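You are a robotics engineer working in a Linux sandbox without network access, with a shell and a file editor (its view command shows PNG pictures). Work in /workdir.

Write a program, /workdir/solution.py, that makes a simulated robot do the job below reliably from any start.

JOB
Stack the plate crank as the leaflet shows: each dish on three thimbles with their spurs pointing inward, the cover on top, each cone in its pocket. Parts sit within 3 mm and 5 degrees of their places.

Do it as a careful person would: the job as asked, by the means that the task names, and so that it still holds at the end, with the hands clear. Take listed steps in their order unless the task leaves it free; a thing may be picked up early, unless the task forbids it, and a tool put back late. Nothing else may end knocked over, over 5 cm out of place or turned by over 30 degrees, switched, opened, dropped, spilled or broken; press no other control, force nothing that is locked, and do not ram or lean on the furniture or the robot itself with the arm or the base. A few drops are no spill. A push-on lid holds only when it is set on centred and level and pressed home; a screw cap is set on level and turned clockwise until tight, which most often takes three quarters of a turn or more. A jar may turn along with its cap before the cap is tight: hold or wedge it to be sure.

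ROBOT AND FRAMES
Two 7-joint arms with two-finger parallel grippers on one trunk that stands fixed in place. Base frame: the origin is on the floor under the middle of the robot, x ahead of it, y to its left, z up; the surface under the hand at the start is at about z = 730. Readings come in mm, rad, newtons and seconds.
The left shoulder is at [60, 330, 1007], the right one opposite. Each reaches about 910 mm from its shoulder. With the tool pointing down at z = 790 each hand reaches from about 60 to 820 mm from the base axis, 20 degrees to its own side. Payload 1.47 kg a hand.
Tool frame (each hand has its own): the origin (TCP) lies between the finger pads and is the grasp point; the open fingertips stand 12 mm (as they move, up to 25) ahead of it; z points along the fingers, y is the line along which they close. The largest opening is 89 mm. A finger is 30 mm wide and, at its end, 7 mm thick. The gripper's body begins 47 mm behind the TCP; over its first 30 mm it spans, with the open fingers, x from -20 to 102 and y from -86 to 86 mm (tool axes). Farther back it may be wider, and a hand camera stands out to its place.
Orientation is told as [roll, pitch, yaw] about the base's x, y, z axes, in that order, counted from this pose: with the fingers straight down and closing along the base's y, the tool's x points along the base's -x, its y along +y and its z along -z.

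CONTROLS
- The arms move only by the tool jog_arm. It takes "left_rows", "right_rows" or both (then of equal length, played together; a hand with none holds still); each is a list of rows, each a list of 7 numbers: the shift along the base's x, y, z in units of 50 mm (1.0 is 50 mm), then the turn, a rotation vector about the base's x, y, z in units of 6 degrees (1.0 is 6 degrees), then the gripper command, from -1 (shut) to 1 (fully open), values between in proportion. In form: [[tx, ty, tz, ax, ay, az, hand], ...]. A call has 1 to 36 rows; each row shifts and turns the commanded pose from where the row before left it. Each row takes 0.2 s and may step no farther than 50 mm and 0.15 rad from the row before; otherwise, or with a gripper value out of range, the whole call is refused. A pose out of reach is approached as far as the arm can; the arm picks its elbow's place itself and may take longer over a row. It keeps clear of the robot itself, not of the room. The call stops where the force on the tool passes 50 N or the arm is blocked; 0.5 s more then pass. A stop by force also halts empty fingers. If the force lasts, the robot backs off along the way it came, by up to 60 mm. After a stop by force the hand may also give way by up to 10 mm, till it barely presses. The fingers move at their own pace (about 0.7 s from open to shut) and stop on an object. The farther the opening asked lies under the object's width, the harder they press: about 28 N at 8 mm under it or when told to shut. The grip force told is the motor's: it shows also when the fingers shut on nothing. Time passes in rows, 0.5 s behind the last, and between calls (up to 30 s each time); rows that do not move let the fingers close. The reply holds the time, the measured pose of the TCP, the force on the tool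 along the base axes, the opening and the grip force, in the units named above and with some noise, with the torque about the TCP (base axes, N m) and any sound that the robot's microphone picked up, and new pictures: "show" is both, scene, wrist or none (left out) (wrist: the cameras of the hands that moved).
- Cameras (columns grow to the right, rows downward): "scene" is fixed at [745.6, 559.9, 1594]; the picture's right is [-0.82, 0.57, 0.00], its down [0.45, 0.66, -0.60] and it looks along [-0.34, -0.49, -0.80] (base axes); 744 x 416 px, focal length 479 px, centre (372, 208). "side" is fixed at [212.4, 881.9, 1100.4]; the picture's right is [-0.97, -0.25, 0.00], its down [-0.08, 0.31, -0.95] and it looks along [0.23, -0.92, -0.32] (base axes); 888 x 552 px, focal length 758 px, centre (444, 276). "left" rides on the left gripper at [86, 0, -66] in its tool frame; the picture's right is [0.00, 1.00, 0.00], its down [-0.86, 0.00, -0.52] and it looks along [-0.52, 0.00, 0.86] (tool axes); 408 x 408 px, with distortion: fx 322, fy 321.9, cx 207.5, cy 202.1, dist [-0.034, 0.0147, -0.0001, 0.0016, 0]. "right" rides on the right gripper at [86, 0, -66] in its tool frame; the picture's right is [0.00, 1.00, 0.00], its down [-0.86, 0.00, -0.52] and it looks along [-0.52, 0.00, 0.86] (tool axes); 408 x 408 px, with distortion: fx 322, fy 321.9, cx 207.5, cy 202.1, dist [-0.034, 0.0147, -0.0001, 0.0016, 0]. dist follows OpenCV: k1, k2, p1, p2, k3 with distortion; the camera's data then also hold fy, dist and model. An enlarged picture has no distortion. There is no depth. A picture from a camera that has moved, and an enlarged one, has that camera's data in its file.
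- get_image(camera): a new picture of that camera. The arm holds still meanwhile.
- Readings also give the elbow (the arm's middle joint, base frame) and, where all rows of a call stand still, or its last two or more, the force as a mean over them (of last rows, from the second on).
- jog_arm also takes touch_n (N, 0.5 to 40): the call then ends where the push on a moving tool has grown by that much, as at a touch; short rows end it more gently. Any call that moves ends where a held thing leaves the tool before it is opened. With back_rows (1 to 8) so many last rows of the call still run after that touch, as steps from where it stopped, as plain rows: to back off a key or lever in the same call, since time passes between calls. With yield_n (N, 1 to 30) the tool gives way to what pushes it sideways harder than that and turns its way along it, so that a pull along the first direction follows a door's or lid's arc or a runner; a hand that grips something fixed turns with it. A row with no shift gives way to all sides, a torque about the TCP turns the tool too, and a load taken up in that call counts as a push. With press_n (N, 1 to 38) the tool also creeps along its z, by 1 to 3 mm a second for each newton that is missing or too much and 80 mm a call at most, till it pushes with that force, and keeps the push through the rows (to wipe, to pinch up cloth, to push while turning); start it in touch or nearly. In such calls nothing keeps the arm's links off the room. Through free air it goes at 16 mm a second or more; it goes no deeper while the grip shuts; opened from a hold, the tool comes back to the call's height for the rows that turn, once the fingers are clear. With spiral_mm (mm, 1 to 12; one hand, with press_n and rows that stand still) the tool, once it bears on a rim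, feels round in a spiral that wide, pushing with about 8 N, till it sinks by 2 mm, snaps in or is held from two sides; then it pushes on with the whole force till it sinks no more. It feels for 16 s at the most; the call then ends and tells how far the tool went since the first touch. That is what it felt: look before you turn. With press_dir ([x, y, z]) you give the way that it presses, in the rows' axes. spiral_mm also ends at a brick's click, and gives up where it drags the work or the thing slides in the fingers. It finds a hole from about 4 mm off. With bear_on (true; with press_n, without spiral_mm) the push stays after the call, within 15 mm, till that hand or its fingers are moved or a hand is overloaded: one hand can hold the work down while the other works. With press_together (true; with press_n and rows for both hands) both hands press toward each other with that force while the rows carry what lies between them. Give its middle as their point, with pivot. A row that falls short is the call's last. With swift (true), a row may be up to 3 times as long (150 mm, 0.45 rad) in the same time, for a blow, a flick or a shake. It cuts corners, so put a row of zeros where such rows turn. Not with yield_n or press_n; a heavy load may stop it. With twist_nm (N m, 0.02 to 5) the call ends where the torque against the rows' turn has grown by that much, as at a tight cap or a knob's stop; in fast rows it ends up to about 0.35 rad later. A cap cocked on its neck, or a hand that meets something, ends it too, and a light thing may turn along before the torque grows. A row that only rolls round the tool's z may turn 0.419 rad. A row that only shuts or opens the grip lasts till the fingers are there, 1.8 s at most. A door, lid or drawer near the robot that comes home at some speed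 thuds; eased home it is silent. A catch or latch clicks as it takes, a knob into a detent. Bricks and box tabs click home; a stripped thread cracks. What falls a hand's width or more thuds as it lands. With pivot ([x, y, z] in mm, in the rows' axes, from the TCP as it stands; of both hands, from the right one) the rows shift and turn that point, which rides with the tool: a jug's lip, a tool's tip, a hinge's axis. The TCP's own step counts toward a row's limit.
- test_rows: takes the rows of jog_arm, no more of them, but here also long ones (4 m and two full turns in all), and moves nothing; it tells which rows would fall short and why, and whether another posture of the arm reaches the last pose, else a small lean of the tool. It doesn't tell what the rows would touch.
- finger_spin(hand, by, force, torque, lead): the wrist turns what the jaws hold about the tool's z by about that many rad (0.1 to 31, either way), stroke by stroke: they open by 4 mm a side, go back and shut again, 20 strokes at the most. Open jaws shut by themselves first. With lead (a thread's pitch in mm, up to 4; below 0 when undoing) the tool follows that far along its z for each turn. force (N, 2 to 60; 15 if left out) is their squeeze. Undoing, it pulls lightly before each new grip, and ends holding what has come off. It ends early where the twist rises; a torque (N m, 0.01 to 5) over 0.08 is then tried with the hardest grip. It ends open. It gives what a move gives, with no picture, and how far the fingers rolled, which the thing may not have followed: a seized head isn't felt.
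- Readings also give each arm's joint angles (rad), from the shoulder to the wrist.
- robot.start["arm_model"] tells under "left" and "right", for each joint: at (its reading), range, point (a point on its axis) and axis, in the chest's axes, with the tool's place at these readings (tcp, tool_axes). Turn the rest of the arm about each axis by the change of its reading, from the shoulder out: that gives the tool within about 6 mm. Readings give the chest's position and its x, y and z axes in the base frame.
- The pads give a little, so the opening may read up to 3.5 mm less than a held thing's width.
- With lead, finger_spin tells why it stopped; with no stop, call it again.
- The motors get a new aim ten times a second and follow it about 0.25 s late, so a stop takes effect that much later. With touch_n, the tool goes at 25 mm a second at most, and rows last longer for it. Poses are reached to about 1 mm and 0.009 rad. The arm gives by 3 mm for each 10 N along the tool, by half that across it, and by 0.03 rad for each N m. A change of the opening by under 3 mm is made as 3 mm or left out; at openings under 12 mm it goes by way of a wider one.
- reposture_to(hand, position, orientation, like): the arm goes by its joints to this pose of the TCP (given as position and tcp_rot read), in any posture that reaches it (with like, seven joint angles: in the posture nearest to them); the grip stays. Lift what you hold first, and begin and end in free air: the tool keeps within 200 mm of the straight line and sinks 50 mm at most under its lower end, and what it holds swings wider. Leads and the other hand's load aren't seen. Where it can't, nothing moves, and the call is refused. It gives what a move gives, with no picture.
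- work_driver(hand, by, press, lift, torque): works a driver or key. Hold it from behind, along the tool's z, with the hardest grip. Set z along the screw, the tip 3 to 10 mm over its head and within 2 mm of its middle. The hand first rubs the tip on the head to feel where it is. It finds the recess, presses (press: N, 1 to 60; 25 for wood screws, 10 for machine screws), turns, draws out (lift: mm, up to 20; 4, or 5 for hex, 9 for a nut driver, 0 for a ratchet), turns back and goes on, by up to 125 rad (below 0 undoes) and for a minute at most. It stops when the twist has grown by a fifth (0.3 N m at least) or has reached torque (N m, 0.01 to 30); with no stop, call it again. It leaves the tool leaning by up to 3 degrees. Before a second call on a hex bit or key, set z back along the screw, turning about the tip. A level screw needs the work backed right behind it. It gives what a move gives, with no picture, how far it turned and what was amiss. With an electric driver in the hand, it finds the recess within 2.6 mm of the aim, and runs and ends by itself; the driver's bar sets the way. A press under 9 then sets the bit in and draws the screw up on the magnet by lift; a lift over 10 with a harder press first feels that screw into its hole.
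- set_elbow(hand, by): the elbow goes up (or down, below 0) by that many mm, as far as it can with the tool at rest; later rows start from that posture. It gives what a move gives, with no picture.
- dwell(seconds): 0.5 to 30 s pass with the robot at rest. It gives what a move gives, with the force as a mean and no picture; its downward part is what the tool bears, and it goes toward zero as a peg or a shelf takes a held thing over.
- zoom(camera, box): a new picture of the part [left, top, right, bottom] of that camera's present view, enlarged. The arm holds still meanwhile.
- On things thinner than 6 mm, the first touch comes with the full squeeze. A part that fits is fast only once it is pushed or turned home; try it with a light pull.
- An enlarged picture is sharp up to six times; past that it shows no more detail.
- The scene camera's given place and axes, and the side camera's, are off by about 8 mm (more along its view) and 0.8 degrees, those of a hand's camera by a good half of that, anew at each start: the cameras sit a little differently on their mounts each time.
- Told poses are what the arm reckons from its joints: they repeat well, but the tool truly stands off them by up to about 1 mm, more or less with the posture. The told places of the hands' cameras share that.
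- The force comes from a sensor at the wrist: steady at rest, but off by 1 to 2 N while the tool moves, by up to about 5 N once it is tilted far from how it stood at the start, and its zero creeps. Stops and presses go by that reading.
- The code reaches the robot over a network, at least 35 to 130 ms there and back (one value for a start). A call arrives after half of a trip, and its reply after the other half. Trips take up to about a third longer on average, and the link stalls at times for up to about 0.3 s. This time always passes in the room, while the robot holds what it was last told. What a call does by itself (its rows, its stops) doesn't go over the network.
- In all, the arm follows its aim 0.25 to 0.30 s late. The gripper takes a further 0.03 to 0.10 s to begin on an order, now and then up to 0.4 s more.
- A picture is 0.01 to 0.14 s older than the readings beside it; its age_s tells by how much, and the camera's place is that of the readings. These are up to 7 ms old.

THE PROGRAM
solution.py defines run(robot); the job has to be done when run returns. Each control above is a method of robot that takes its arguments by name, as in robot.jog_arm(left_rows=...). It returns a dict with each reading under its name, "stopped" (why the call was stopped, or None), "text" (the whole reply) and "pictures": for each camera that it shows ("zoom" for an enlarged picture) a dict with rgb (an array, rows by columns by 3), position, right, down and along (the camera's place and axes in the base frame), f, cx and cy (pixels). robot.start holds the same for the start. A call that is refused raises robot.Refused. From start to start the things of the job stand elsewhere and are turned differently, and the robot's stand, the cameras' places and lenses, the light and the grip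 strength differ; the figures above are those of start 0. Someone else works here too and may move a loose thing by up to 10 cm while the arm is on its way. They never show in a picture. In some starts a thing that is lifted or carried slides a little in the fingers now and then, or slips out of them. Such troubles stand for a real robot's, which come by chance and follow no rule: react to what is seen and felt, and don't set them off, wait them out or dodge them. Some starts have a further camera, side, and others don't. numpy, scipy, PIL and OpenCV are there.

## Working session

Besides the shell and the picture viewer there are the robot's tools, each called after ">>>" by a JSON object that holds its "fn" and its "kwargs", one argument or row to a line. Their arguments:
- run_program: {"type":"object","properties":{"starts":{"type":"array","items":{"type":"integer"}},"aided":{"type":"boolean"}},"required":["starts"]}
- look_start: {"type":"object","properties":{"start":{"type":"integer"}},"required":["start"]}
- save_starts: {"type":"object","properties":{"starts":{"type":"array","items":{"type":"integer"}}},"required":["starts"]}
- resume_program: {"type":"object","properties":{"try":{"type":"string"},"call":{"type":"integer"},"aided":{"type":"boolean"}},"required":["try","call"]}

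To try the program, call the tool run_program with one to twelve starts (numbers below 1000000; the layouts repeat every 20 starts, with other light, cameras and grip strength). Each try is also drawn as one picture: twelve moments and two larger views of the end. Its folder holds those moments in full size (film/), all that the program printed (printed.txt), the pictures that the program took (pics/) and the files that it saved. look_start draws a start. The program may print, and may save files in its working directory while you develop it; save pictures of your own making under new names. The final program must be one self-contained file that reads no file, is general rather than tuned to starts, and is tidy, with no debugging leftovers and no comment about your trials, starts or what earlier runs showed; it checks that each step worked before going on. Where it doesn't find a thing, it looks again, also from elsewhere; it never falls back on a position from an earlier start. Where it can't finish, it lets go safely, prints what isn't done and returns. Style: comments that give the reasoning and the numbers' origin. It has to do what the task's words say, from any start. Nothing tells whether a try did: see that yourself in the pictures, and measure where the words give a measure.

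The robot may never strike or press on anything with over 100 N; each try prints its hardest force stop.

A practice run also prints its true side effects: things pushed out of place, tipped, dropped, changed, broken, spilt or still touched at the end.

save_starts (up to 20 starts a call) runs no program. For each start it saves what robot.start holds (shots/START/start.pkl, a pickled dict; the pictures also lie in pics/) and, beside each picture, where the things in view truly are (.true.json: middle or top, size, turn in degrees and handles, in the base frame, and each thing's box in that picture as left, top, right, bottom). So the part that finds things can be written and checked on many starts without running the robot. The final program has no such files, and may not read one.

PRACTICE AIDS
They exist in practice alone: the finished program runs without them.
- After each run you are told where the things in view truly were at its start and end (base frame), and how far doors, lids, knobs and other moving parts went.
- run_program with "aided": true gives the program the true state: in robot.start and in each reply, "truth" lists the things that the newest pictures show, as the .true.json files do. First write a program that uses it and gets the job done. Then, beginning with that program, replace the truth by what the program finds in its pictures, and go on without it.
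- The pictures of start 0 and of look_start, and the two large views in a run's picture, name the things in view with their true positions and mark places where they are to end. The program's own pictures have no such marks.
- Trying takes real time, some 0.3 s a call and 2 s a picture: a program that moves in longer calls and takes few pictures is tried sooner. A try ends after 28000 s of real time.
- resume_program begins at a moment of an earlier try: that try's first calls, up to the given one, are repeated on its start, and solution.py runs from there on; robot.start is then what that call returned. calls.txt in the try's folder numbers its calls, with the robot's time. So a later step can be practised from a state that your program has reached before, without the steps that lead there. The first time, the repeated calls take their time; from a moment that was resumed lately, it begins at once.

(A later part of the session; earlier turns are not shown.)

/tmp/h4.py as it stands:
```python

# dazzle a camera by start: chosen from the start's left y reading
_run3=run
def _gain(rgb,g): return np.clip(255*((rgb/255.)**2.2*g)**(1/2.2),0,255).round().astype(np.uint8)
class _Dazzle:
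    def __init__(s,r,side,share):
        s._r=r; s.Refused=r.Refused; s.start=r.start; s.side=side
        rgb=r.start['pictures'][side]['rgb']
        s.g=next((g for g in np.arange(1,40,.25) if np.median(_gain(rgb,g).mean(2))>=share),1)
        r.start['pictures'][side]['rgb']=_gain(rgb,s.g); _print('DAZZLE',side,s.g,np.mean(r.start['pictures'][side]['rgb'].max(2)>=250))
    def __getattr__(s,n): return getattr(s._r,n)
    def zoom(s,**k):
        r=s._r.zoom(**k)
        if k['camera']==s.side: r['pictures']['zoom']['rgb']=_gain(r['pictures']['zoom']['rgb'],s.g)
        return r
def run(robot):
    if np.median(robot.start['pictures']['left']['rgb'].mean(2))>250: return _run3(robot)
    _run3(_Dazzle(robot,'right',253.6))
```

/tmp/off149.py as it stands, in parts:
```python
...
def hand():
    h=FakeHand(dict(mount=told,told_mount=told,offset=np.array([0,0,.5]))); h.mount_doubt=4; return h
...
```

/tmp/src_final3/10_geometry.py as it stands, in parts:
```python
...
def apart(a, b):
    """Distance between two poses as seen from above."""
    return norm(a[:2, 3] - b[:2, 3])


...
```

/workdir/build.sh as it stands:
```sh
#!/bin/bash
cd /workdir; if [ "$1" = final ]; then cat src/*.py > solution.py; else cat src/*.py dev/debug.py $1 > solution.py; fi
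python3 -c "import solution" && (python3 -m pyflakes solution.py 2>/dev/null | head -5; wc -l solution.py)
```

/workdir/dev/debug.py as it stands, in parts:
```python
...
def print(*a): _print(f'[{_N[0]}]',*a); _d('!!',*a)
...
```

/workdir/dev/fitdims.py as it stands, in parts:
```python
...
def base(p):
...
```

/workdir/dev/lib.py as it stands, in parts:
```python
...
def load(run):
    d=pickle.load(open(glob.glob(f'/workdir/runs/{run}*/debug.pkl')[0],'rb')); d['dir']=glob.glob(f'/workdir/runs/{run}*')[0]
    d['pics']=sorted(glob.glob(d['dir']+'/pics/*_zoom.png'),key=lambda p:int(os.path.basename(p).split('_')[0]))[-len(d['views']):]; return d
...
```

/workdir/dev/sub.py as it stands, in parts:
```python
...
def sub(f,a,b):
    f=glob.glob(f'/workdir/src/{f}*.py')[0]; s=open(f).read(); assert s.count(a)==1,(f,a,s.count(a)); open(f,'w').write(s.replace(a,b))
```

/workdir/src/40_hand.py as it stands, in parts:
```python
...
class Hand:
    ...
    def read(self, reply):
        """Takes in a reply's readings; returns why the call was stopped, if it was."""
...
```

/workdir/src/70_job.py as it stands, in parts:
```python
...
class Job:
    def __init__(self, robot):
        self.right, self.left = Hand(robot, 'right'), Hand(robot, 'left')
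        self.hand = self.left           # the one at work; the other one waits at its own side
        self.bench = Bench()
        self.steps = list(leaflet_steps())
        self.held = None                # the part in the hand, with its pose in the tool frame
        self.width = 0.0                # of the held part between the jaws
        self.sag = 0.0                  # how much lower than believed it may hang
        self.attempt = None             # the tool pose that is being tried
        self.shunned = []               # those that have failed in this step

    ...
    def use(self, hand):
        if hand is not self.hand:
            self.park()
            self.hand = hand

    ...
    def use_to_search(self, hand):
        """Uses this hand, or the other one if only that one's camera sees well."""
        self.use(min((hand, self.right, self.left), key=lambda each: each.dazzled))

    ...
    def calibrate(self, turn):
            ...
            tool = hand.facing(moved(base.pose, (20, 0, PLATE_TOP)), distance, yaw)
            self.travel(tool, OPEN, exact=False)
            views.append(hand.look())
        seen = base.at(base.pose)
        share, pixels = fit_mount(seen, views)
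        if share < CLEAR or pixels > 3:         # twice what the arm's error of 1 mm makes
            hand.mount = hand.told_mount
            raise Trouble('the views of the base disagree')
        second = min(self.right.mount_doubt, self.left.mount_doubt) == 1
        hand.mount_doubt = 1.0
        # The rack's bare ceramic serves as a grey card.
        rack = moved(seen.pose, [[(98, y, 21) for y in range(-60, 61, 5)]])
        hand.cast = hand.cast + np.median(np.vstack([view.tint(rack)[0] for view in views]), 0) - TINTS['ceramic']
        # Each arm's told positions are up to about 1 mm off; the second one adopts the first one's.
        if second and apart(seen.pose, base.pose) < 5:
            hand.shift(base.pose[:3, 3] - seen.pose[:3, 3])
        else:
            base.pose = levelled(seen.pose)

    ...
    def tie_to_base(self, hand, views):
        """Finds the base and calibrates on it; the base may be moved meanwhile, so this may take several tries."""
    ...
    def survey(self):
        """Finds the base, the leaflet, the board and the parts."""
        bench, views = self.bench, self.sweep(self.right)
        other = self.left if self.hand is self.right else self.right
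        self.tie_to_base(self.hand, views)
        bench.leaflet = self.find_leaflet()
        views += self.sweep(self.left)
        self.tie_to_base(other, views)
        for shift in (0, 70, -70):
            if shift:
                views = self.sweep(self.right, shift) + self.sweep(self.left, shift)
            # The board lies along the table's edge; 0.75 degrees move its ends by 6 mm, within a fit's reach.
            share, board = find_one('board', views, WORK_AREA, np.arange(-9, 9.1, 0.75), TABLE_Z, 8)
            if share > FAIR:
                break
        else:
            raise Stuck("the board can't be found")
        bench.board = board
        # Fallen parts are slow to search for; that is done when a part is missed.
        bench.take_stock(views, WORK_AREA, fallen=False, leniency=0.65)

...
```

```bash
cd /workdir && cat dev/sub.py && cat dev/ends.py && python3 dev/ends.py runs/056_start208 && grep -v "feel\|fingers\|plan " runs/056_start208/debug.txt | cut -c1-150 | head -220
```

```text
import glob
def sub(f,a,b):
    f=glob.glob(f'/workdir/src/{f}*.py')[0]; s=open(f).read(); assert s.count(a)==1,(f,a,s.count(a)); open(f,'w').write(s.replace(a,b))
"""last three views of each run, two runs a row"""
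import sys, glob, cv2, numpy as np
T=[]
for r in sys.argv[1:]:
    for f in sorted(glob.glob(f'{r}/pics/*_zoom.png'), key=lambda f: int(f.split('/')[-1].split('_')[0]))[-3:]:
        im = cv2.resize(cv2.imread(f), (330, 330), interpolation=cv2.INTER_AREA)
        cv2.putText(im, r.split('/')[-1], (4, 16), 0, 0.5, (0, 255, 255), 1); T.append(im)
while len(T)%6: T.append(T[0]*0)
cv2.imwrite('pics/a.png', np.vstack([np.hstack(T[i:i+6]) for i in range(0,len(T),6)]))
[24 33s]   find_one v0 base q0.47 L4260 (480.6,-12.0,742.0) y2.3 t0.0 d(-1.4,4.0,-0.0|0.0,0.0,-2.7)
[30 46s] STOP stopped in row 10 (right hand): the force on the tool changed by as much as was asked; the commanded pose now lies on the row's line, as
[45 66s]   fit_mount v6 base q0.68 (483.3,-10.8,737.3) y2.9 t0.2 d(2.7,1.3,-4.7|-0.0,-0.2,0.6) n9
[45 66s]   fit_mount v7 base q0.77 (478.1,-11.0,737.7) y2.9 t0.4 d(-2.5,1.0,-4.3|0.4,-0.1,0.6) n9
[45 66s]   fit_mount v8 base q0.72 (480.3,-17.3,737.4) y3.0 t0.3 d(-0.3,-5.3,-4.6|-0.0,0.3,0.7) n9
[45 66s]   fit_mount v9 base q0.72 (484.3,-15.5,737.9) y2.8 t0.4 d(3.7,-3.4,-4.1|-0.3,0.3,0.5) n9
[48 71s]   find_one v10 leaflet q0.69 L1721 (762.8,-51.3,730.1) y3.1 t0.0 d(-1.2,-1.3,0.1|0.0,-0.0,0.1)
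[76 111s] STOP stopped in row 9 (left hand): the force on the tool changed by as much as was asked; the commanded pose now lies on the row's line, as 
[89 128s]   fit_mount v15 base q0.65 (473.2,-17.8,749.0) y2.3 t0.2 d(-7.7,-4.3,7.0|-0.2,-0.1,0.1) n9
[89 128s]   fit_mount v16 base q0.66 (483.5,-20.9,749.0) y2.5 t0.5 d(2.6,-7.4,7.0|0.5,0.3,0.3) n9
[89 128s]   fit_mount v17 base q0.59 (484.9,-7.5,749.4) y2.4 t0.2 d(4.0,6.0,7.4|-0.1,0.2,0.2) n9
[89 128s]   fit_mount v18 base q0.62 (475.3,-7.7,749.4) y2.2 t0.3 d(-5.7,5.8,7.4|-0.2,0.3,-0.0) n9
[89 128s]   find_one v0 board q0.78 L8730 (550.0,-34.5,729.9) y0.0 t0.0 d(0.0,1.5,-0.1|0.0,-0.0,0.0)
[89 128s]   find_one v0 board q0.63 L8558 (550.0,35.3,729.9) y0.0 t0.0 d(0.0,3.3,-0.1|0.0,-0.0,0.0)
[89 128s]   find_one v0 board q0.60 L8386 (550.0,-87.1,729.9) y0.0 t0.0 d(0.0,-3.1,-0.1|0.0,-0.0,-0.7)
[89 128s] stock 12s green dish [679. 144. 742.], blue dish [427. 309. 742.], pink dish [440. 155. 742.], white dish [565. 315. 742.], cover [713. 317.
[100 158s]   sight v19 thimble q0.12 (493.8,-164.8,741.8) y25.5 t0.0 d(0.6,7.2,-0.2|-0.0,0.0,4.2) n18
[107 167s]   propped v20 thimble q0.62 (643.9,-63.8,743.5) y-90.4 t0.9 d(3.0,1.6,-6.5|0.9,-0.3,-0.4) n7
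[107 167s]   propped v20 thimble q0.65 (603.0,-166.5,743.3) y-125.8 t0.6 d(2.5,-0.6,-6.7|0.1,-0.6,-5.8) n7
[107 167s]   propped v20 thimble q0.61 (434.6,-267.4,742.4) y-164.8 t1.0 d(-0.9,-2.5,-7.6|-0.6,0.7,0.2) n7
[107 167s]   propped v20 thimble q0.65 (509.8,-267.3,742.9) y-126.4 t0.7 d(0.9,-0.9,-7.1|-0.6,-0.4,8.6) n7
[107 167s]   propped v20 thimble q0.59 (552.4,-223.6,743.1) y48.3 t0.9 d(1.4,-2.2,-6.9|-0.4,-0.9,3.3) n7
[107 167s]   propped v20 thimble q0.26 (435.3,-17.1,758.8) y5.6 t15.2 d(8.8,6.3,0.8|9.0,-12.2,6.5) n7
[107 167s]   propped v20 thimble q0.36 (605.1,-352.8,770.0) y78.2 t8.0 d(0.2,0.7,-4.0|6.9,4.1,3.5) n7
[107 167s]   propped v20 thimble q0.63 (487.9,-326.8,744.0) y-102.7 t1.5 d(-0.1,-1.9,-6.0|-1.4,-0.6,2.3) n7
[107 167s]   propped v20 thimble q0.51 (435.0,-195.2,742.5) y-175.0 t0.4 d(-0.5,-0.8,-7.5|-0.1,0.4,5.0) n7
[107 167s]   propped v20 thimble q0.23 (549.9,-346.1,774.9) y-35.8 t16.4 d(2.0,-6.1,0.9|-13.4,-9.4,8.5) n7
[107 167s]   propped v20 thimble q0.13 (658.7,-332.7,744.6) y-86.2 t4.7 d(1.2,1.2,-5.4|4.7,-0.1,3.8) n7
[107 167s]   propped v20 thimble q0.35 (698.1,-280.8,770.9) y94.0 t4.5 d(3.1,0.6,-3.1|4.5,-0.0,4.0) n7
[107 167s]   propped v20 thimble q0.25 (346.1,-45.8,777.0) y-73.9 t20.9 d(-9.9,-4.3,3.0|-5.1,20.3,15.5) n7
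[107 167s]   propped v20 thimble q0.15 (658.8,-323.4,764.5) y-96.3 t9.8 d(5.8,1.5,-1.5|0.1,-9.8,8.6) n7
[107 167s]   propped v20 thimble q0.23 (556.0,19.7,749.3) y-102.0 t18.5 d(-3.9,-3.4,-0.7|-16.2,8.9,2.2) n7
[107 167s]   propped v20 thimble q0.13 (417.6,-51.5,774.2) y106.5 t15.3 d(-1.3,-2.6,0.2|3.6,14.9,2.3) n7
[107 167s]   propped v20 thimble q0.20 (560.8,-328.9,764.9) y96.7 t9.1 d(-2.2,0.5,-1.1|2.3,8.8,6.9) n7
[107 167s]   propped v20 thimble q0.16 (415.3,-2.4,750.6) y-115.1 t3.5 d(0.8,1.6,0.6|1.2,-3.3,4.8) n7
[107 167s]   propped v20 thimble q0.22 (559.2,4.7,768.5) y61.7 t30.1 d(8.2,-7.9,-5.5|-27.0,-13.3,5.4) n7
[107 167s]   propped v20 thimble q0.18 (508.5,-359.3,777.1) y45.3 t21.5 d(13.0,0.1,3.1|14.5,-16.0,0.1) n7
[107 167s] stock 6s green dish [679. 144. 742.], blue dish [427. 309. 742.], pink dish [440. 155. 742.], white dish [565. 315. 742.], cover [713. 317.
[107 167s] !! Trying again: the thimble isn't where it was seen.
[116 181s]   measure_stack v23 base q0.74 L5010 (481.4,-13.6,742.7) y2.2 t0.0 d(0.4,-0.1,0.7|-0.0,-0.0,0.0)
[116 181s]   measure_stack v23 base q0.74 L5010 (481.4,-13.6,742.7) y2.2 t0.0 d(0.4,-0.1,0.7|-0.0,-0.0,0.0)
[116 181s]   measure_stack v23 base q0.74 L5010 (481.4,-13.6,742.7) y2.2 t0.0 d(0.0,-0.0,0.0|-0.0,-0.0,0.0)
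[116 181s]   propped v23 thimble q0.62 (643.8,-63.4,743.3) y-90.1 t0.5 d(1.8,-0.4,-6.7|-0.4,-0.3,-0.1) n7
[116 181s]   propped v23 thimble q0.66 (603.0,-166.1,743.1) y-125.5 t1.0 d(-0.1,-1.1,-6.9|-0.8,-0.4,9.5) n7
[116 181s]   propped v23 thimble q0.16 (456.2,-160.8,761.1) y11.4 t5.4 d(-1.3,-4.8,3.1|-5.3,0.7,-3.5) n7
[116 181s]   propped v23 thimble q0.41 (548.8,-208.8,766.0) y42.4 t6.7 d(2.8,-0.3,-8.0|6.7,0.2,-2.4) n7
[116 181s]   propped v23 thimble q0.27 (350.1,-91.5,763.9) y82.2 t15.1 d(-6.9,3.0,5.9|3.1,14.8,7.2) n7
[116 181s]   propped v23 thimble q0.15 (421.5,-45.2,772.3) y-87.8 t6.7 d(-3.0,1.3,-1.7|5.5,3.7,2.3) n7
[116 181s]   propped v23 thimble q0.25 (351.0,-76.7,765.0) y-83.0 t13.4 d(-6.0,-1.7,7.0|-1.4,13.3,-7.8) n7
[116 181s]   propped v23 thimble q0.14 (360.9,-108.4,778.0) y37.8 t11.0 d(-3.6,4.1,4.0|8.7,6.7,7.7) n7
[116 181s]   propped v23 thimble q0.28 (357.3,74.2,781.4) y-84.8 t17.8 d(-7.2,0.7,7.4|6.3,16.7,-8.5) n7
[116 181s]   propped v23 thimble q0.18 (564.3,-57.0,740.1) y-61.2 t24.0 d(-4.2,-4.5,-9.9|-6.7,23.1,-0.0) n7
[116 181s] stock 4s green dish [679. 144. 742.], blue dish [427. 309. 742.], pink dish [440. 155. 742.], white dish [565. 315. 742.], cover [713. 317.
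[121 191s]   sight v26 thimble q0.71 (643.9,-62.8,741.9) y-91.1 t0.0 d(-0.0,0.6,-0.1|-0.0,-0.0,-1.1) n18
[128 200s]   measure_held v27 thimble q0.63 (507.6,38.2,803.6) y-117.8 t0.3 d(-0.2,-0.0,-0.1|-0.1,0.2,-0.1) n1
[128 200s]   measure_held v27 thimble q0.63 (507.7,38.1,803.6) y-117.8 t0.3 d(-0.2,-0.0,-0.2|-0.1,0.2,-0.1) n27
[128 200s]   measure_stack v27 base q0.77 L299 (480.4,-13.6,742.4) y2.1 t0.0 d(-0.5,-0.0,0.4|0.0,0.0,-0.1)
[128 200s]   measure_stack v27 base q0.77 L299 (480.4,-13.5,742.3) y2.1 t0.0 d(-0.5,0.0,0.3|0.0,-0.0,-0.1)
[128 200s]   measure_stack v27 base q0.77 L299 (480.4,-13.7,742.5) y2.1 t0.0 d(0.0,-0.2,0.2|0.0,-0.0,0.0)
[131 207s] STOP stopped in row 12 (right hand): the force on the tool changed by as much as was asked; the commanded pose now lies on the row's line, 
[131 207s]   eased thimble d(0.7,0.0,-0.3|0.2,0.1,0.2)
[134 209s]   measure_stack v28 base q0.92 L109 (480.8,-13.1,742.2) y2.1 t0.0 d(-0.2,0.4,0.2|0.0,0.0,-0.1)
[134 209s]   measure_stack v28 base q0.92 L109 (480.7,-13.0,742.1) y2.1 t0.0 d(-0.2,0.6,0.1|0.0,0.0,-0.1)
[134 209s]   measure_stack v28 base q0.92 L109 (480.7,-13.0,742.1) y2.1 t0.0 d(0.0,-0.1,0.1|0.0,0.0,-0.0)
[134 209s]   misfit v28 thimble q0.73 (508.1,37.7,758.2) y-117.6 t0.1 d(0.3,-0.4,0.0|-0.0,0.1,0.2) n1
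[140 217s]   sight v29 thimble q0.81 (435.1,-195.0,742.3) y-175.1 t0.0 d(0.0,0.2,0.3|-0.0,-0.0,-0.1) n18
[148 231s]   measure_held v30 thimble q0.64 (422.7,-15.1,802.9) y2.5 t0.1 d(0.1,-0.1,0.1|0.1,-0.1,-0.1) n1
[148 231s]   measure_held v30 thimble q0.64 (422.7,-15.1,802.8) y2.5 t0.1 d(0.1,-0.1,0.1|0.1,-0.0,-0.1) n27
[148 231s]   measure_stack v30 base q0.76 L228 (480.7,-13.9,742.1) y2.1 t0.0 d(-0.2,-0.4,0.1|0.0,0.0,-0.1)
[148 231s]   measure_stack v30 base q0.76 L229 (480.7,-13.9,742.1) y2.1 t0.0 d(-0.2,-0.4,0.1|0.0,-0.0,-0.1)
[148 231s]   measure_stack v30 base q0.76 L229 (480.7,-14.0,742.2) y2.1 t0.0 d(0.0,-0.1,0.1|0.0,-0.0,-0.0)
[151 238s] STOP stopped in row 12 (right hand): the force on the tool changed by as much as was asked; the commanded pose now lies on the row's line, 
[151 238s]   eased thimble d(0.0,0.7,0.2|0.0,-0.1,-0.2)
[154 240s]   measure_stack v31 base q0.84 L137 (480.9,-13.8,742.1) y2.2 t0.0 d(-0.0,-0.2,0.1|0.0,0.0,-0.0)
[154 240s]   measure_stack v31 base q0.83 L137 (480.9,-13.8,742.1) y2.1 t0.0 d(-0.0,-0.3,0.1|0.0,0.0,-0.1)
[154 240s]   measure_stack v31 base q0.83 L137 (481.0,-13.9,742.2) y2.1 t0.0 d(0.0,-0.1,0.1|0.0,0.0,-0.0)
[154 240s]   misfit v31 thimble q0.74 (422.8,-15.5,758.2) y2.3 t0.2 d(-0.1,0.5,0.1|-0.1,0.2,0.2) n1
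[160 245s]   sight v32 thimble q0.75 (603.0,-165.7,742.0) y-126.3 t0.0 d(-0.0,0.9,-0.0|-0.0,0.0,-0.5) n18
[167 260s]   measure_held v33 thimble q0.66 (512.3,-62.1,803.3) y121.4 t0.2 d(-0.1,-0.0,-0.2|-0.2,0.1,0.3) n1
[167 260s]   measure_held v33 thimble q0.66 (512.3,-62.1,803.4) y121.4 t0.2 d(-0.0,-0.0,-0.3|-0.2,0.0,0.3) n27
[167 260s]   measure_stack v33 base q0.76 L395 (481.6,-13.5,742.1) y2.2 t0.0 d(0.6,-0.0,0.1|0.0,0.0,0.0)
[167 260s]   measure_stack v33 base q0.76 L395 (481.6,-13.6,742.1) y2.2 t0.0 d(0.7,-0.0,0.1|0.0,0.0,0.0)
[167 260s]   measure_stack v33 base q0.76 L395 (481.6,-13.6,742.1) y2.2 t0.0 d(-0.0,0.0,0.0|0.0,0.0,0.0)
[170 266s] STOP stopped in row 12 (right hand): the force on the tool changed by as much as was asked; the commanded pose now lies on the row's line, 
[170 266s]   eased thimble d(0.0,0.3,0.0|0.2,-0.1,0.3)
[173 268s]   measure_stack v34 base q0.81 L344 (481.4,-13.9,741.9) y2.4 t0.0 d(0.5,-0.4,-0.1|0.0,0.0,0.2)
[173 268s]   measure_stack v34 base q0.81 L344 (481.5,-14.0,741.7) y2.4 t0.0 d(0.6,-0.5,-0.3|0.0,0.0,0.2)
[173 268s]   measure_stack v34 base q0.81 L344 (481.6,-14.1,741.6) y2.5 t0.0 d(0.1,-0.1,-0.1|0.0,0.0,0.0)
[173 268s]   misfit v34 thimble q0.79 (512.5,-62.2,758.3) y122.8 t0.2 d(0.0,0.6,0.4|-0.0,-0.2,0.4) n1
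[182 278s]   sight v35 blue dish q0.95 (426.9,308.8,741.9) y-120.0 t0.1 d(-0.3,-0.5,-0.1|0.0,-0.1,0.0) n1
[191 293s]   measure_held v36 blue dish q0.84 (479.8,-13.0,810.1) y122.4 t0.6 d(-0.6,-0.2,1.7|0.7,0.3,-0.0) n1
[191 293s]   measure_held v36 blue dish q0.84 (479.7,-13.1,810.0) y122.4 t0.5 d(-0.6,-0.1,1.8|0.6,0.2,-0.0) n27
[191 293s]   measure_stack v36 base q0.77 L398 (481.3,-13.9,743.0) y2.1 t0.0 d(0.4,-0.4,1.0|0.0,0.0,-0.1)
[191 293s]   measure_stack v36 base q0.77 L398 (481.3,-13.9,743.0) y2.1 t0.0 d(0.4,-0.4,1.0|0.0,0.0,-0.1)
[191 293s]   measure_stack v36 base q0.78 L398 (481.3,-13.9,743.3) y2.1 t0.0 d(0.0,0.0,0.3|0.0,0.0,-0.0)
[197 303s]   measure_stack v37 base q0.71 L604 (481.3,-13.8,742.5) y2.1 t0.0 d(0.4,-0.3,0.5|0.0,0.0,-0.1)
[197 303s]   measure_stack v37 base q0.71 L604 (481.3,-13.8,742.5) y2.1 t0.0 d(0.4,-0.3,0.5|0.0,0.0,-0.1)
[197 303s]   measure_stack v37 base q0.71 L604 (481.3,-13.8,742.6) y2.1 t0.1 d(0.0,0.0,0.1|0.0,0.0,-0.0)
[197 303s]   misfit v37 blue dish q0.93 (481.5,-13.9,767.5) y122.1 t0.2 d(0.1,-0.1,-0.0|0.1,-0.2,0.0) n1
[202 308s]   sight v38 thimble q0.80 (552.4,-222.9,742.2) y48.1 t0.0 d(0.2,0.7,0.2|-0.0,-0.0,0.2) n18
[210 322s]   measure_held v39 thimble q0.66 (507.4,37.9,833.4) y-118.2 t0.2 d(-0.0,-0.0,0.0|-0.0,-0.0,0.2) n1
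[210 322s]   measure_held v39 thimble q0.66 (507.4,37.9,833.4) y-118.2 t0.1 d(-0.1,-0.0,0.1|-0.0,0.0,0.2) n27
[210 322s]   measure_stack v39 base q0.78 L734 (481.0,-14.0,742.3) y2.4 t0.0 d(0.1,-0.5,0.3|0.0,0.0,0.2)
[210 322s]   measure_stack v39 base q0.78 L734 (481.1,-14.0,742.3) y2.4 t0.0 d(0.1,-0.5,0.3|0.0,0.0,0.2)
[210 322s]   measure_stack v39 base q0.78 L734 (481.1,-14.1,742.4) y2.4 t0.1 d(0.0,-0.0,0.1|0.0,0.0,0.0)
[213 328s] STOP stopped in row 12 (right hand): the force on the tool changed by as much as was asked; the commanded pose now lies on the row's line, 
[213 328s]   eased thimble d(-0.6,0.4,-0.2|-0.2,0.2,-0.1)
[216 330s]   measure_stack v40 base q0.82 L364 (481.1,-13.9,742.1) y2.5 t0.0 d(0.2,-0.4,0.1|0.0,0.0,0.3)
[216 330s]   measure_stack v40 base q0.82 L360 (481.2,-14.1,742.2) y2.7 t0.0 d(0.3,-0.5,0.2|0.0,0.0,0.5)
[216 330s]   measure_stack v40 base q0.82 L360 (481.3,-14.1,742.3) y2.7 t0.0 d(0.0,-0.1,0.1|0.0,0.0,0.0)
[216 330s]   misfit v40 thimble q0.67 (507.4,37.3,788.1) y-118.1 t0.1 d(-0.5,-0.2,0.0|-0.0,-0.1,-0.6) n1
[222 336s]   sight v41 thimble q0.74 (510.5,-266.9,742.1) y-127.3 t0.0 d(0.8,0.4,0.1|-0.0,-0.0,-1.8) n18
[230 349s]   measure_held v42 thimble q0.60 (423.1,-16.1,831.2) y-0.6 t2.3 d(-0.2,-0.0,2.0|-0.1,-2.6,2.8) n1
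[230 349s]   measure_held v42 thimble q0.61 (422.6,-17.0,829.7) y-0.6 t1.5 d(-1.2,-0.0,3.6|-0.1,-1.7,2.7) n27
[230 349s]   measure_stack v42 base q0.79 L612 (481.1,-13.8,742.5) y1.9 t0.0 d(0.2,-0.3,0.5|-0.0,-0.0,-0.3)
[230 349s]   measure_stack v42 base q0.78 L612 (481.1,-13.9,742.4) y1.8 t0.0 d(0.2,-0.4,0.4|-0.0,-0.0,-0.4)
[230 349s]   measure_stack v42 base q0.79 L612 (481.2,-13.8,742.7) y1.9 t0.0 d(0.1,0.1,0.2|-0.0,-0.0,0.0)
[233 355s] STOP stopped in row 11 (right hand): the force on the tool changed by as much as was asked; the commanded pose now lies on the row's line, 
[233 355s]   eased thimble d(0.9,0.5,1.2|0.1,0.3,-0.1)
[236 357s]   measure_stack v43 base q0.82 L351 (481.6,-14.1,742.4) y1.9 t0.0 d(0.7,-0.5,0.4|-0.0,0.0,-0.3)
[236 357s]   measure_stack v43 base q0.83 L354 (481.6,-14.2,742.4) y1.7 t0.0 d(0.7,-0.6,0.4|-0.0,0.0,-0.5)
[236 357s]   measure_stack v43 base q0.83 L353 (481.6,-14.1,742.5) y1.8 t0.0 d(0.0,0.1,0.1|-0.0,0.0,0.1)
[236 357s]   misfit v43 thimble q0.65 (424.0,-16.1,788.5) y1.7 t0.2 d(0.4,-0.1,0.1|-0.1,-0.2,-0.2) n1
[241 362s]   sight v44 thimble q0.82 (435.1,-267.3,742.3) y-164.2 t0.0 d(0.2,-0.0,0.3|0.0,-0.0,0.4) n18
[249 374s]   measure_held v45 thimble q0.67 (511.5,-62.4,833.3) y122.3 t0.3 d(0.2,-0.0,0.1|-0.1,0.1,-0.0) n1
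[249 374s]   measure_held v45 thimble q0.67 (511.5,-62.5,833.2) y122.3 t0.4 d(0.2,-0.0,0.2|-0.1,0.1,-0.0) n27
[249 374s]   measure_stack v45 base q0.74 L762 (481.5,-13.7,742.1) y2.1 t0.0 d(0.6,-0.2,0.1|-0.0,0.0,-0.1)
[249 374s]   measure_stack v45 base q0.74 L763 (481.5,-13.7,742.1) y2.0 t0.0 d(0.6,-0.2,0.1|-0.0,0.0,-0.2)
[249 374s]   measure_stack v45 base q0.74 L763 (481.5,-13.7,742.1) y2.0 t0.0 d(-0.0,0.0,0.0|-0.0,0.0,-0.0)
[252 380s] STOP stopped in row 12 (right hand): the force on the tool changed by as much as was asked; the commanded pose now lies on the row's line, 
[252 380s]   eased thimble d(0.3,0.0,0.0|0.1,-0.0,0.1)
[255 383s]   measure_stack v46 base q0.78 L414 (481.0,-14.1,741.8) y2.3 t0.0 d(0.1,-0.6,-0.2|0.0,0.0,0.1)
[255 383s]   measure_stack v46 base q0.78 L414 (481.0,-14.1,741.7) y2.3 t0.0 d(0.1,-0.6,-0.3|0.0,0.0,0.1)
[255 383s]   measure_stack v46 base q0.78 L418 (480.9,-14.2,741.5) y2.3 t0.0 d(-0.1,-0.1,-0.2|0.0,0.0,0.0)
[255 383s]   misfit v46 thimble q0.69 (512.6,-62.8,787.8) y123.0 t0.5 d(0.6,0.4,0.0|0.3,-0.4,0.7) n1
[266 398s]   sight v47 green dish q0.90 (679.0,143.8,741.3) y120.0 t0.2 d(-0.2,-0.1,-0.7|0.0,0.2,0.0) n1
[275 412s]   measure_held v48 green dish q0.68 (480.6,-12.8,841.8) y1.8 t0.5 d(-0.3,0.6,-0.2|0.3,0.1,-0.0) n1
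[275 412s]   measure_held v48 green dish q0.68 (480.6,-12.8,841.8) y1.8 t0.5 d(-0.3,0.6,-0.2|0.3,0.1,-0.0) n27
[275 412s]   measure_stack v48 base q0.64 L1532 (481.2,-13.9,741.5) y2.4 t0.0 d(0.3,-0.4,-0.5|0.0,0.0,0.2)
[275 412s]   measure_stack v48 base q0.64 L1535 (481.2,-13.9,741.5) y2.4 t0.0 d(0.3,-0.4,-0.5|0.0,0.0,0.2)
[275 412s]   measure_stack v48 base q0.64 L1532 (481.2,-13.9,741.4) y2.4 t0.1 d(-0.0,0.0,-0.0|0.0,0.0,-0.0)
[281 422s]   measure_stack v49 base q0.63 L1237 (481.5,-13.8,741.7) y2.4 t0.0 d(0.6,-0.3,-0.3|0.0,0.0,0.2)
[281 422s]   measure_stack v49 base q0.63 L1235 (481.5,-13.8,741.7) y2.4 t0.0 d(0.6,-0.3,-0.3|0.0,0.0,0.2)
[281 422s]   measure_stack v49 base q0.63 L1237 (481.5,-13.8,741.6) y2.4 t0.0 d(-0.0,0.0,-0.1|0.0,0.0,-0.0)
[281 422s]   misfit v49 green dish q0.75 (481.6,-13.7,796.6) y2.4 t0.1 d(0.1,0.2,-0.0|0.0,-0.1,-0.0) n1
[292 437s]   sight v50 thimble q0.72 (487.7,-326.9,742.1) y-103.0 t0.0 d(-0.7,-0.1,0.1|-0.0,-0.0,-0.2) n18
[301 450s]   measure_held v51 thimble q0.63 (507.8,38.3,862.8) y-117.7 t0.2 d(-0.6,-0.0,-0.1|-0.1,-0.1,0.2) n1
[301 450s]   measure_held v51 thimble q0.61 (507.7,38.4,862.7) y-117.6 t0.2 d(-0.7,-0.0,-0.0|-0.1,-0.1,0.1) n27
[301 450s]   measure_stack v51 base q0.73 L645 (481.0,-13.4,741.6) y2.5 t0.0 d(0.0,0.2,-0.4|-0.0,0.0,0.2)
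[301 450s]   measure_stack v51 base q0.73 L645 (481.0,-13.4,741.6) y2.5 t0.0 d(0.0,0.1,-0.4|-0.0,0.0,0.3)
[301 450s]   measure_stack v51 base q0.73 L645 (480.9,-13.3,741.5) y2.5 t0.0 d(-0.1,0.1,-0.1|-0.0,0.0,-0.0)
[304 457s] STOP stopped in row 12 (right hand): the force on the tool changed by as much as was asked; the commanded pose now lies on the row's line, 
[304 457s]   eased thimble d(0.2,-0.0,0.5|-0.0,0.2,-0.2)
[307 459s]   measure_stack v52 base q0.71 L371 (480.7,-13.7,741.6) y2.4 t0.0 d(-0.2,-0.1,-0.4|-0.0,0.0,0.2)
[307 459s]   measure_stack v52 base q0.71 L371 (480.8,-13.7,741.7) y2.5 t0.0 d(-0.1,-0.2,-0.3|-0.0,0.0,0.3)
[307 459s]   measure_stack v52 base q0.72 L371 (480.7,-13.6,741.5) y2.5 t0.0 d(-0.1,0.1,-0.2|-0.0,0.0,-0.0)
[307 459s]   misfit v52 thimble q0.68 (507.7,37.8,817.9) y-117.4 t0.2 d(0.1,0.1,0.3|-0.2,0.1,0.2) n1
[314 468s]   sight v53 thimble q0.74 (389.9,-355.0,742.0) y124.7 t0.0 d(-0.3,-0.5,0.0|-0.0,0.0,-1.4) n18
[323 482s]   measure_held v54 thimble q0.68 (423.2,-15.3,863.0) y2.2 t0.5 d(-0.4,-0.0,0.1|-0.3,-0.4,-0.1) n1
[323 482s]   measure_held v54 thimble q0.68 (423.1,-15.3,863.0) y2.2 t0.5 d(-0.5,-0.0,0.1|-0.3,-0.5,-0.0) n27
[323 482s]   measure_stack v54 base q0.70 L570 (481.2,-14.0,741.8) y1.9 t0.0 d(0.2,-0.4,-0.2|-0.0,0.0,-0.3)
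[323 482s]   measure_stack v54 base q0.70 L570 (481.2,-14.1,741.9) y1.8 t0.0 d(0.3,-0.6,-0.1|-0.0,0.0,-0.4)
[323 482s]   measure_stack v54 base q0.70 L570 (481.2,-14.1,741.9) y1.8 t0.0 d(-0.0,0.0,-0.0|-0.0,0.0,0.0)
[326 488s] STOP stopped in row 12 (right hand): the force on the tool changed by as much as was asked; the commanded pose now lies on the row's line, 
[326 488s]   eased thimble d(0.1,0.2,0.1|0.1,0.0,-0.1)
[329 490s]   measure_stack v55 base q0.70 L369 (481.1,-14.0,741.9) y1.8 t0.0 d(0.1,-0.5,-0.1|-0.0,0.0,-0.4)
[329 490s]   measure_stack v55 base q0.70 L349 (481.1,-14.3,742.2) y1.5 t0.0 d(0.2,-0.8,0.2|-0.0,0.0,-0.7)
[329 490s]   measure_stack v55 base q0.70 L348 (481.2,-14.4,742.4) y1.5 t0.0 d(0.0,-0.1,0.2|-0.0,0.0,-0.1)
[329 490s]   misfit v55 thimble q0.72 (423.3,-16.0,818.0) y2.2 t0.2 d(0.2,-0.1,0.0|-0.2,-0.1,0.3) n1
[336 498s]   sight v56 thimble q0.74 (711.9,-294.8,741.9) y19.5 t0.0 d(-0.5,0.2,-0.1|-0.0,-0.0,-68.8) n18
[341 502s]   sight v57 thimble q0.78 (712.1,-294.6,742.1) y19.6 t0.0 d(0.3,0.3,0.1|-0.0,-0.0,0.1) n18
[349 515s]   measure_held v58 thimble q0.71 (511.4,-62.3,863.3) y122.3 t0.2 d(-0.1,0.0,-0.0|-0.1,-0.1,-0.3) n1
[349 515s]   measure_held v58 thimble q0.71 (511.4,-62.3,863.3) y122.3 t0.2 d(-0.1,0.0,-0.0|-0.1,-0.1,-0.3) n27
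[349 515s]   measure_stack v58 base q0.71 L661 (481.7,-13.5,742.0) y2.0 t0.0 d(0.7,-0.0,-0.0|-0.0,0.0,-0.2)
[349 515s]   measure_stack v58 base q0.71 L661 (481.7,-13.5,742.1) y2.0 t0.0 d(0.8,0.0,0.1|-0.0,0.0,-0.2)
[349 515s]   measure_stack v58 base q0.71 L661 (481.7,-13.4,742.1) y2.0 t0.0 d(0.0,0.0,0.1|-0.0,0.0,-0.0)
[352 522s] STOP stopped in row 12 (right hand): the force on the tool changed by as much as was asked; the commanded pose now lies on the row's line, 
[352 522s]   eased thimble d(-0.5,0.4,0.0|-0.2,-0.1,0.1)
[355 524s]   measure_stack v59 base q0.73 L370 (482.0,-13.4,741.7) y2.1 t0.0 d(1.1,0.1,-0.3|-0.0,0.0,-0.1)
[355 524s]   measure_stack v59 base q0.74 L370 (482.1,-13.4,741.9) y2.1 t0.0 d(1.1,0.2,-0.1|0.0,0.0,-0.1)
[355 524s]   measure_stack v59 base q0.73 L370 (482.0,-13.4,741.8) y2.1 t0.0 d(-0.0,-0.1,-0.1|0.0,0.0,0.0)
[355 524s]   misfit v59 thimble q0.74 (512.5,-62.4,817.8) y122.4 t0.2 d(-0.3,0.2,0.0|-0.0,-0.3,0.3) n1
[361 530s]   sight v60 pink dish q0.94 (440.0,155.1,741.8) y150.0 t0.1 d(-0.2,-0.1,-0.2|-0.0,-0.1,-0.0) n1
[369 541s]   measure_held v61 pink dish q0.86 (481.2,-13.4,871.8) y122.3 t0.0 d(0.4,-0.0,0.0|0.2,-0.0,0.0) n1
[369 541s]   measure_held v61 pink dish q0.86 (481.2,-13.4,871.8) y122.3 t0.0 d(0.4,-0.0,0.0|0.2,0.0,0.0) n27
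[369 541s]   measure_stack v61 base q0.68 L1121 (481.3,-13.8,742.3) y2.2 t0.0 d(0.4,-0.3,0.3|-0.0,0.0,0.0)
[369 541s]   measure_stack v61 base q0.68 L1121 (481.3,-13.8,742.3) y2.2 t0.0 d(0.4,-0.3,0.3|-0.0,0.0,0.0)
[369 541s]   measure_stack v61 base q0.68 L1121 (481.3,-13.8,742.3) y2.2 t0.0 d(0.0,0.0,0.0|-0.0,0.0,-0.0)
[375 551s]   measure_stack v62 base q0.69 L1241 (481.1,-13.9,742.1) y2.2 t0.0 d(0.2,-0.4,0.1|-0.0,0.0,0.0)
[375 551s]   measure_stack v62 base q0.69 L1240 (481.1,-13.9,742.1) y2.2 t0.0 d(0.2,-0.4,0.1|-0.0,0.0,0.0)
[375 551s]   measure_stack v62 base q0.69 L1241 (481.1,-13.9,742.1) y2.2 t0.0 d(-0.0,0.0,0.0|-0.0,0.0,0.0)
[375 551s]   misfit v62 pink dish q0.86 (481.4,-14.4,826.9) y122.2 t0.0 d(0.2,-0.5,-0.2|-0.0,-0.0,-0.0) n1
[381 558s]   sight v63 thimble q0.73 (621.7,-367.9,742.1) y83.8 t0.0 d(-0.5,0.1,0.1|-0.0,-0.0,0.2) n18
[390 573s]   measure_held v64 thimble q0.64 (507.4,38.2,893.0) y-117.8 t0.5 d(0.1,-0.1,0.2|-0.1,0.3,-0.2) n1
[390 573s]   measure_held v64 thimble q0.65 (507.5,38.1,892.8) y-117.7 t0.7 d(-0.0,-0.1,0.3|-0.1,0.4,-0.3) n27
[390 573s]   measure_stack v64 base q0.71 L1245 (480.5,-13.8,742.2) y2.4 t0.1 d(-0.4,-0.3,0.2|0.0,0.1,0.2)
[390 573s]   measure_stack v64 base q0.71 L1247 (480.5,-13.8,742.2) y2.4 t0.1 d(-0.4,-0.3,0.2|0.0,0.1,0.2)
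[390 573s]   measure_stack v64 base q0.71 L1240 (480.4,-13.8,742.4) y2.4 t0.1 d(-0.1,0.1,0.1|0.0,0.0,-0.0)
[393 580s] STOP stopped in row 12 (right hand): the force on the tool changed by as much as was asked; the commanded pose now lies on the row's line, 
[393 580s]   eased thimble d(0.0,0.2,-0.4|-0.1,0.1,-0.1)
[396 582s]   measure_stack v65 base q0.70 L927 (480.8,-13.6,742.2) y2.4 t0.0 d(-0.1,-0.1,0.2|0.0,0.0,0.2)
[396 582s]   measure_stack v65 base q0.70 L924 (480.9,-13.7,742.2) y2.4 t0.0 d(-0.1,-0.2,0.2|0.0,0.0,0.2)
[396 582s]   measure_stack v65 base q0.70 L926 (480.8,-13.6,742.3) y2.4 t0.1 d(-0.1,0.1,0.1|0.0,0.0,-0.0)
[396 582s]   misfit v65 thimble q0.70 (507.7,37.9,848.4) y-117.8 t0.2 d(-0.1,0.1,0.1|0.1,-0.1,-0.2) n1
[403 594s]   sight v66 thimble q0.72 (530.0,-435.8,742.1) y-141.9 t0.0 d(-0.2,0.2,0.1|-0.0,-0.0,-0.2) n18
[412 609s]   measure_held v67 thimble q0.70 (422.7,-16.7,892.9) y1.9 t0.3 d(-0.6,-0.0,-0.2|-0.0,-0.3,0.3) n1
[412 609s]   measure_held v67 thimble q0.69 (422.7,-16.7,892.9) y1.9 t0.4 d(-0.7,-0.0,-0.2|-0.0,-0.4,0.3) n27
[412 609s]   measure_stack v67 base q0.69 L589 (481.6,-14.0,742.2) y2.2 t0.0 d(0.7,-0.4,0.2|0.0,0.0,-0.0)
[412 609s]   measure_stack v67 base q0.69 L589 (481.6,-14.0,742.2) y2.1 t0.0 d(0.7,-0.5,0.2|0.0,0.0,-0.1)
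[412 609s]   measure_stack v67 base q0.70 L590 (481.6,-13.9,742.3) y2.1 t0.0 d(0.0,0.1,0.1|0.0,0.0,0.0)
[415 615s] STOP stopped in row 12 (right hand): the force on the tool changed by as much as was asked; the commanded pose now lies on the row's line, 
[415 615s]   eased thimble d(-0.4,-0.5,-0.1|0.2,-0.1,0.2)
[418 617s]   measure_stack v68 base q0.65 L400 (481.3,-13.9,742.1) y2.2 t0.0 d(0.4,-0.4,0.1|0.0,0.0,0.0)
[418 617s]   measure_stack v68 base q0.64 L393 (481.4,-14.0,742.1) y2.1 t0.0 d(0.4,-0.4,0.1|0.0,0.0,-0.1)
[418 617s]   measure_stack v68 base q0.65 L395 (481.3,-13.9,742.2) y2.2 t0.0 d(-0.0,0.1,0.1|0.0,0.0,0.2)
[418 617s]   misfit v68 thimble q0.71 (423.6,-15.9,848.0) y2.2 t0.0 d(0.3,0.2,-0.2|0.0,0.0,-0.0) n1
[425 627s]   sight v69 thimble q0.73 (705.1,-438.5,742.1) y-146.7 t0.0 d(0.0,0.9,0.1|0.0,0.0,-0.7) n18
[434 645s]   measure_held v70 thimble q0.56 (510.9,-62.7,893.3) y122.1 t0.3 d(0.2,0.1,-0.1|-0.0,0.2,-0.0) n1
[434 645s]   measure_held v70 thimble q0.56 (510.9,-62.7,893.4) y122.1 t0.3 d(0.2,0.1,-0.1|-0.0,0.2,-0.0) n27
[434 645s]   measure_stack v70 base q0.71 L903 (481.7,-13.9,741.7) y2.6 t0.1 d(0.7,-0.4,-0.3|0.0,0.1,0.4)
```

View /workdir/runs/056_start208/film.png

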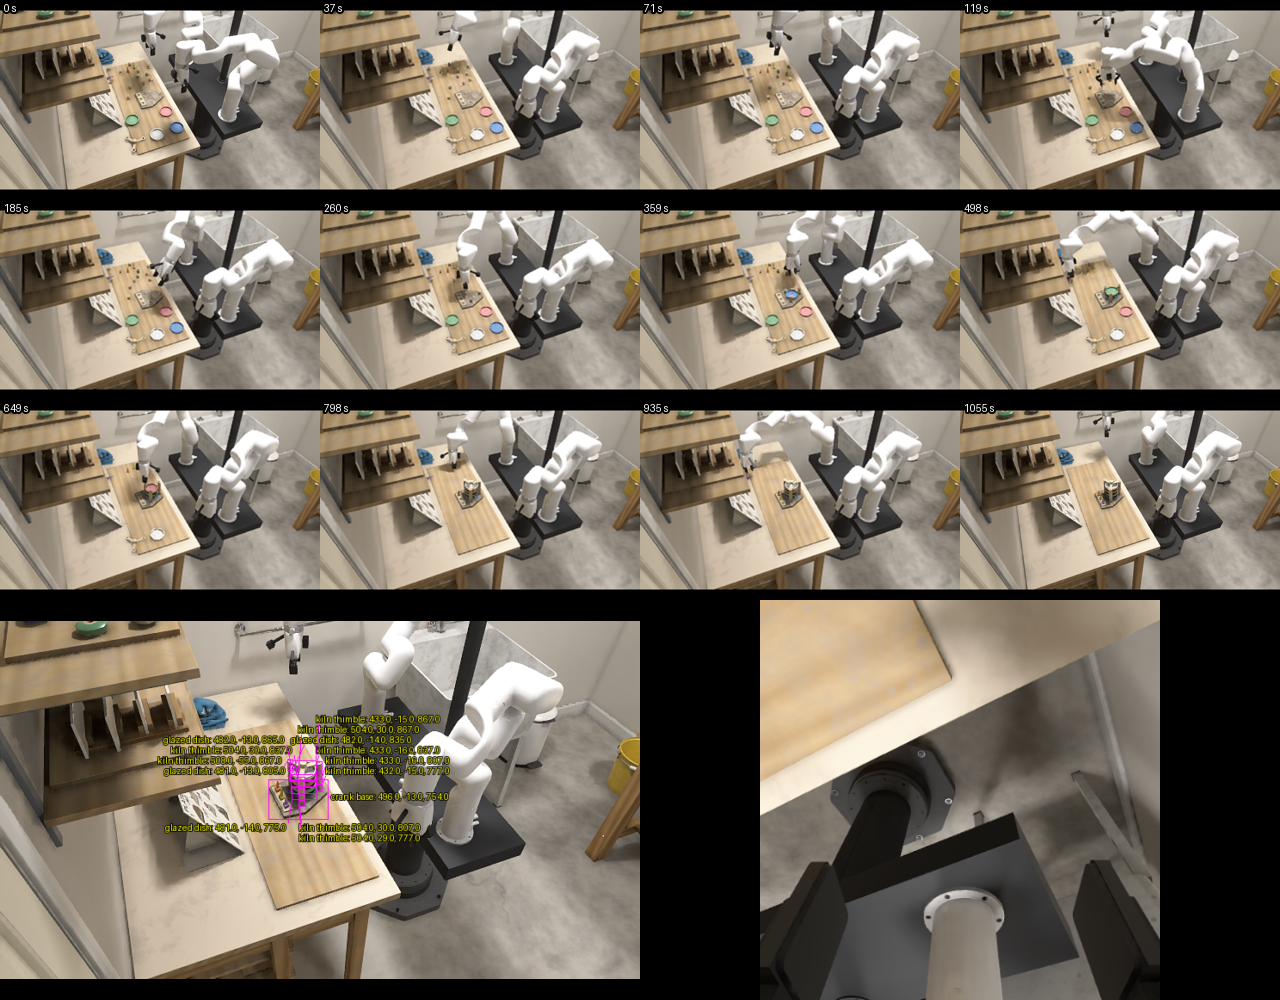

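```bash
cd /workdir && python3 - <<'E'
exec(open('dev/sub.py').read())
sub('70',"""        self.hand = self.left           # the one at work; the other one waits at its own side
""","""        # The right hand begins, unless only the left one's camera sees well. The other one counts as
        # at work for now, so that it's taken out of the way before anything else moves.
        self.first, self.second = sorted((self.right, self.left), key=lambda hand: hand.dazzled)
        self.hand = self.second         # the one at work; the other one waits at its own side
""")
sub('70',"self.use(min((hand, self.right, self.left), key=lambda each: each.dazzled))","self.use(self.first if hand.dazzled and not self.first.dazzled else hand)")
sub('70',"        second = min(self.right.mount_doubt, self.left.mount_doubt) == 1\n","")
sub('70',"if second and apart(seen.pose, base.pose) < 5:","if hand is self.second and apart(seen.pose, base.pose) < 5:")
sub('70',"""        other = self.left if self.hand is self.right else self.right
        self.tie_to_base(self.hand, views)
""","""        self.tie_to_base(self.first, views)
""")
sub('70',"self.tie_to_base(other, views)","self.tie_to_base(self.second, views)")
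E
./build.sh /tmp/h4.py
python3 - <<'E'
import pickle,glob,numpy as np
L=[];R=[]
for f in glob.glob('/workdir/shots/*/start.pkl'):
    s=pickle.load(open(f,'rb')); L.append(s['left_position']);R.append(s['right_position'])
L=np.array(L);R=np.array(R);print(L.min(0),L.max(0),R.min(0),R.max(0),(L-R)[:,1].min())
E
grep -n "purple\|!!" runs/056_start208/debug.txt | cut -c1-170 | grep -v stock
```

```text
2023 solution.py
[354.2 109.7 984.1] [ 567.3  492.5 1093.3] [ 364.5 -282.3  983.3] [ 601.8   22.  1092.8] 272.1
42:[107 167s] !! Trying again: the thimble isn't where it was seen.
421:[550 842s] plan purple cone (740.3,-352.6,729.9) y53.6 t0.0 NONE 0.1s
422:[551 842s] plan purple cone (740.3,-352.6,729.9) y53.6 t0.0 right cost 9.6 to (600.0,-184.5,742.0) y0.0 t0.0 L0/0 w9.5 az-31 lean0 at[ 1.  2. 44.] tw 24/-46 0.5s
423:[552 842s] plan purple cone (600.0,-184.5,742.0) y0.0 t0.0 right cost 6.3 to (564.2,33.7,758.0) y2.2 t0.0 L8/8 w21 az16 lean-8 at[17.  2. 34.] tw 1/-17 1.9s
424:[558 872s]   sight v85 purple cone q0.21 (737.7,-350.1,730.1) y-1.7 t0.0 d(-2.6,2.5,0.1|-0.0,-0.0,-55.3) n18
427:[566 880s] !! Trying again: the purple cone isn't where it was seen.
433:[577 895s] plan purple cone (740.4,-352.8,748.0) y69.6 t83.2 right cost 13.1 to (600.0,-184.5,742.0) y0.0 t0.0 L48/35 w9.5 az-73 lean-35 at[  6. -20.  47.] tw -15/-86
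434:[578 895s] plan purple cone (600.0,-184.5,742.0) y0.0 t0.0 right cost 6.3 to (564.2,33.7,758.0) y2.2 t0.0 L8/8 w21 az16 lean-8 at[17.  2. 34.] tw 1/-17 2.0s
435:[585 935s]   sight v92 purple cone q0.78 (740.1,-350.4,737.1) y66.9 t64.1 d(-0.3,2.3,-10.9|10.6,16.7,2.2) n25
436:[586 935s] plan purple cone (740.1,-350.4,737.1) y66.9 t64.1 right cost 10.5 to (600.0,-184.5,742.0) y0.0 t0.0 L29/35 w9.5 az-73 lean-35 at[  6. -20.  47.] tw -14/-86
437:[587 935s] plan purple cone (600.0,-184.5,742.0) y0.0 t0.0 right cost 6.3 to (564.2,33.7,758.0) y2.2 t0.0 L8/8 w21 az16 lean-8 at[17.  2. 34.] tw 1/-17 2.0s
438:[593 973s]   sight v94 purple cone q0.81 (740.1,-350.6,737.2) y66.8 t64.1 d(0.0,-0.1,0.1|0.0,0.0,-0.1) n25
444:[608 1000s] plan purple cone (600.0,-184.5,742.0) y0.0 t0.0 right cost 6.3 to (564.2,33.7,758.0) y2.2 t0.0 L8/8 w21 az16 lean-8 at[17.  2. 34.] tw 1/-17 1.9s
445:[612 1007s]   sight v96 purple cone q0.88 (602.2,-186.0,741.8) y12.0 t0.1 d(2.2,-1.5,-0.2|-0.0,0.1,12.0) n18
446:[613 1007s] plan purple cone (602.2,-186.0,741.8) y12.0 t0.1 right cost 6.4 to (564.2,33.7,758.0) y2.2 t0.0 L8/8 w21 az16 lean-8 at[17.  2. 34.] tw 13/-17 1.6s
447:[617 1012s]   sight v97 purple cone q0.88 (602.3,-186.2,741.9) y12.4 t0.1 d(0.1,-0.2,-0.1|-0.1,0.0,0.4) n18
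450:[626 1024s]   measure_held v98 purple cone q0.83 (563.6,33.0,803.8) y2.4 t0.3 d(-0.4,0.3,-0.5|-0.0,-0.2,-0.0) n1
451:[626 1024s]   measure_held v98 purple cone q0.82 (564.0,33.1,804.2) y2.4 t0.8 d(-0.1,0.3,-1.0|0.0,-0.8,-0.0) n27
462:[632 1034s]   eased purple cone d(-0.5,-0.9,-0.1|0.2,0.0,-0.4)
467:[635 1036s]   misfit v99 purple cone q0.78 (564.3,33.4,758.8) y2.2 t0.1 d(0.5,-0.4,0.2|-0.0,0.1,-0.1) n1
473:[642 1043s] !! The crank is stacked.
```

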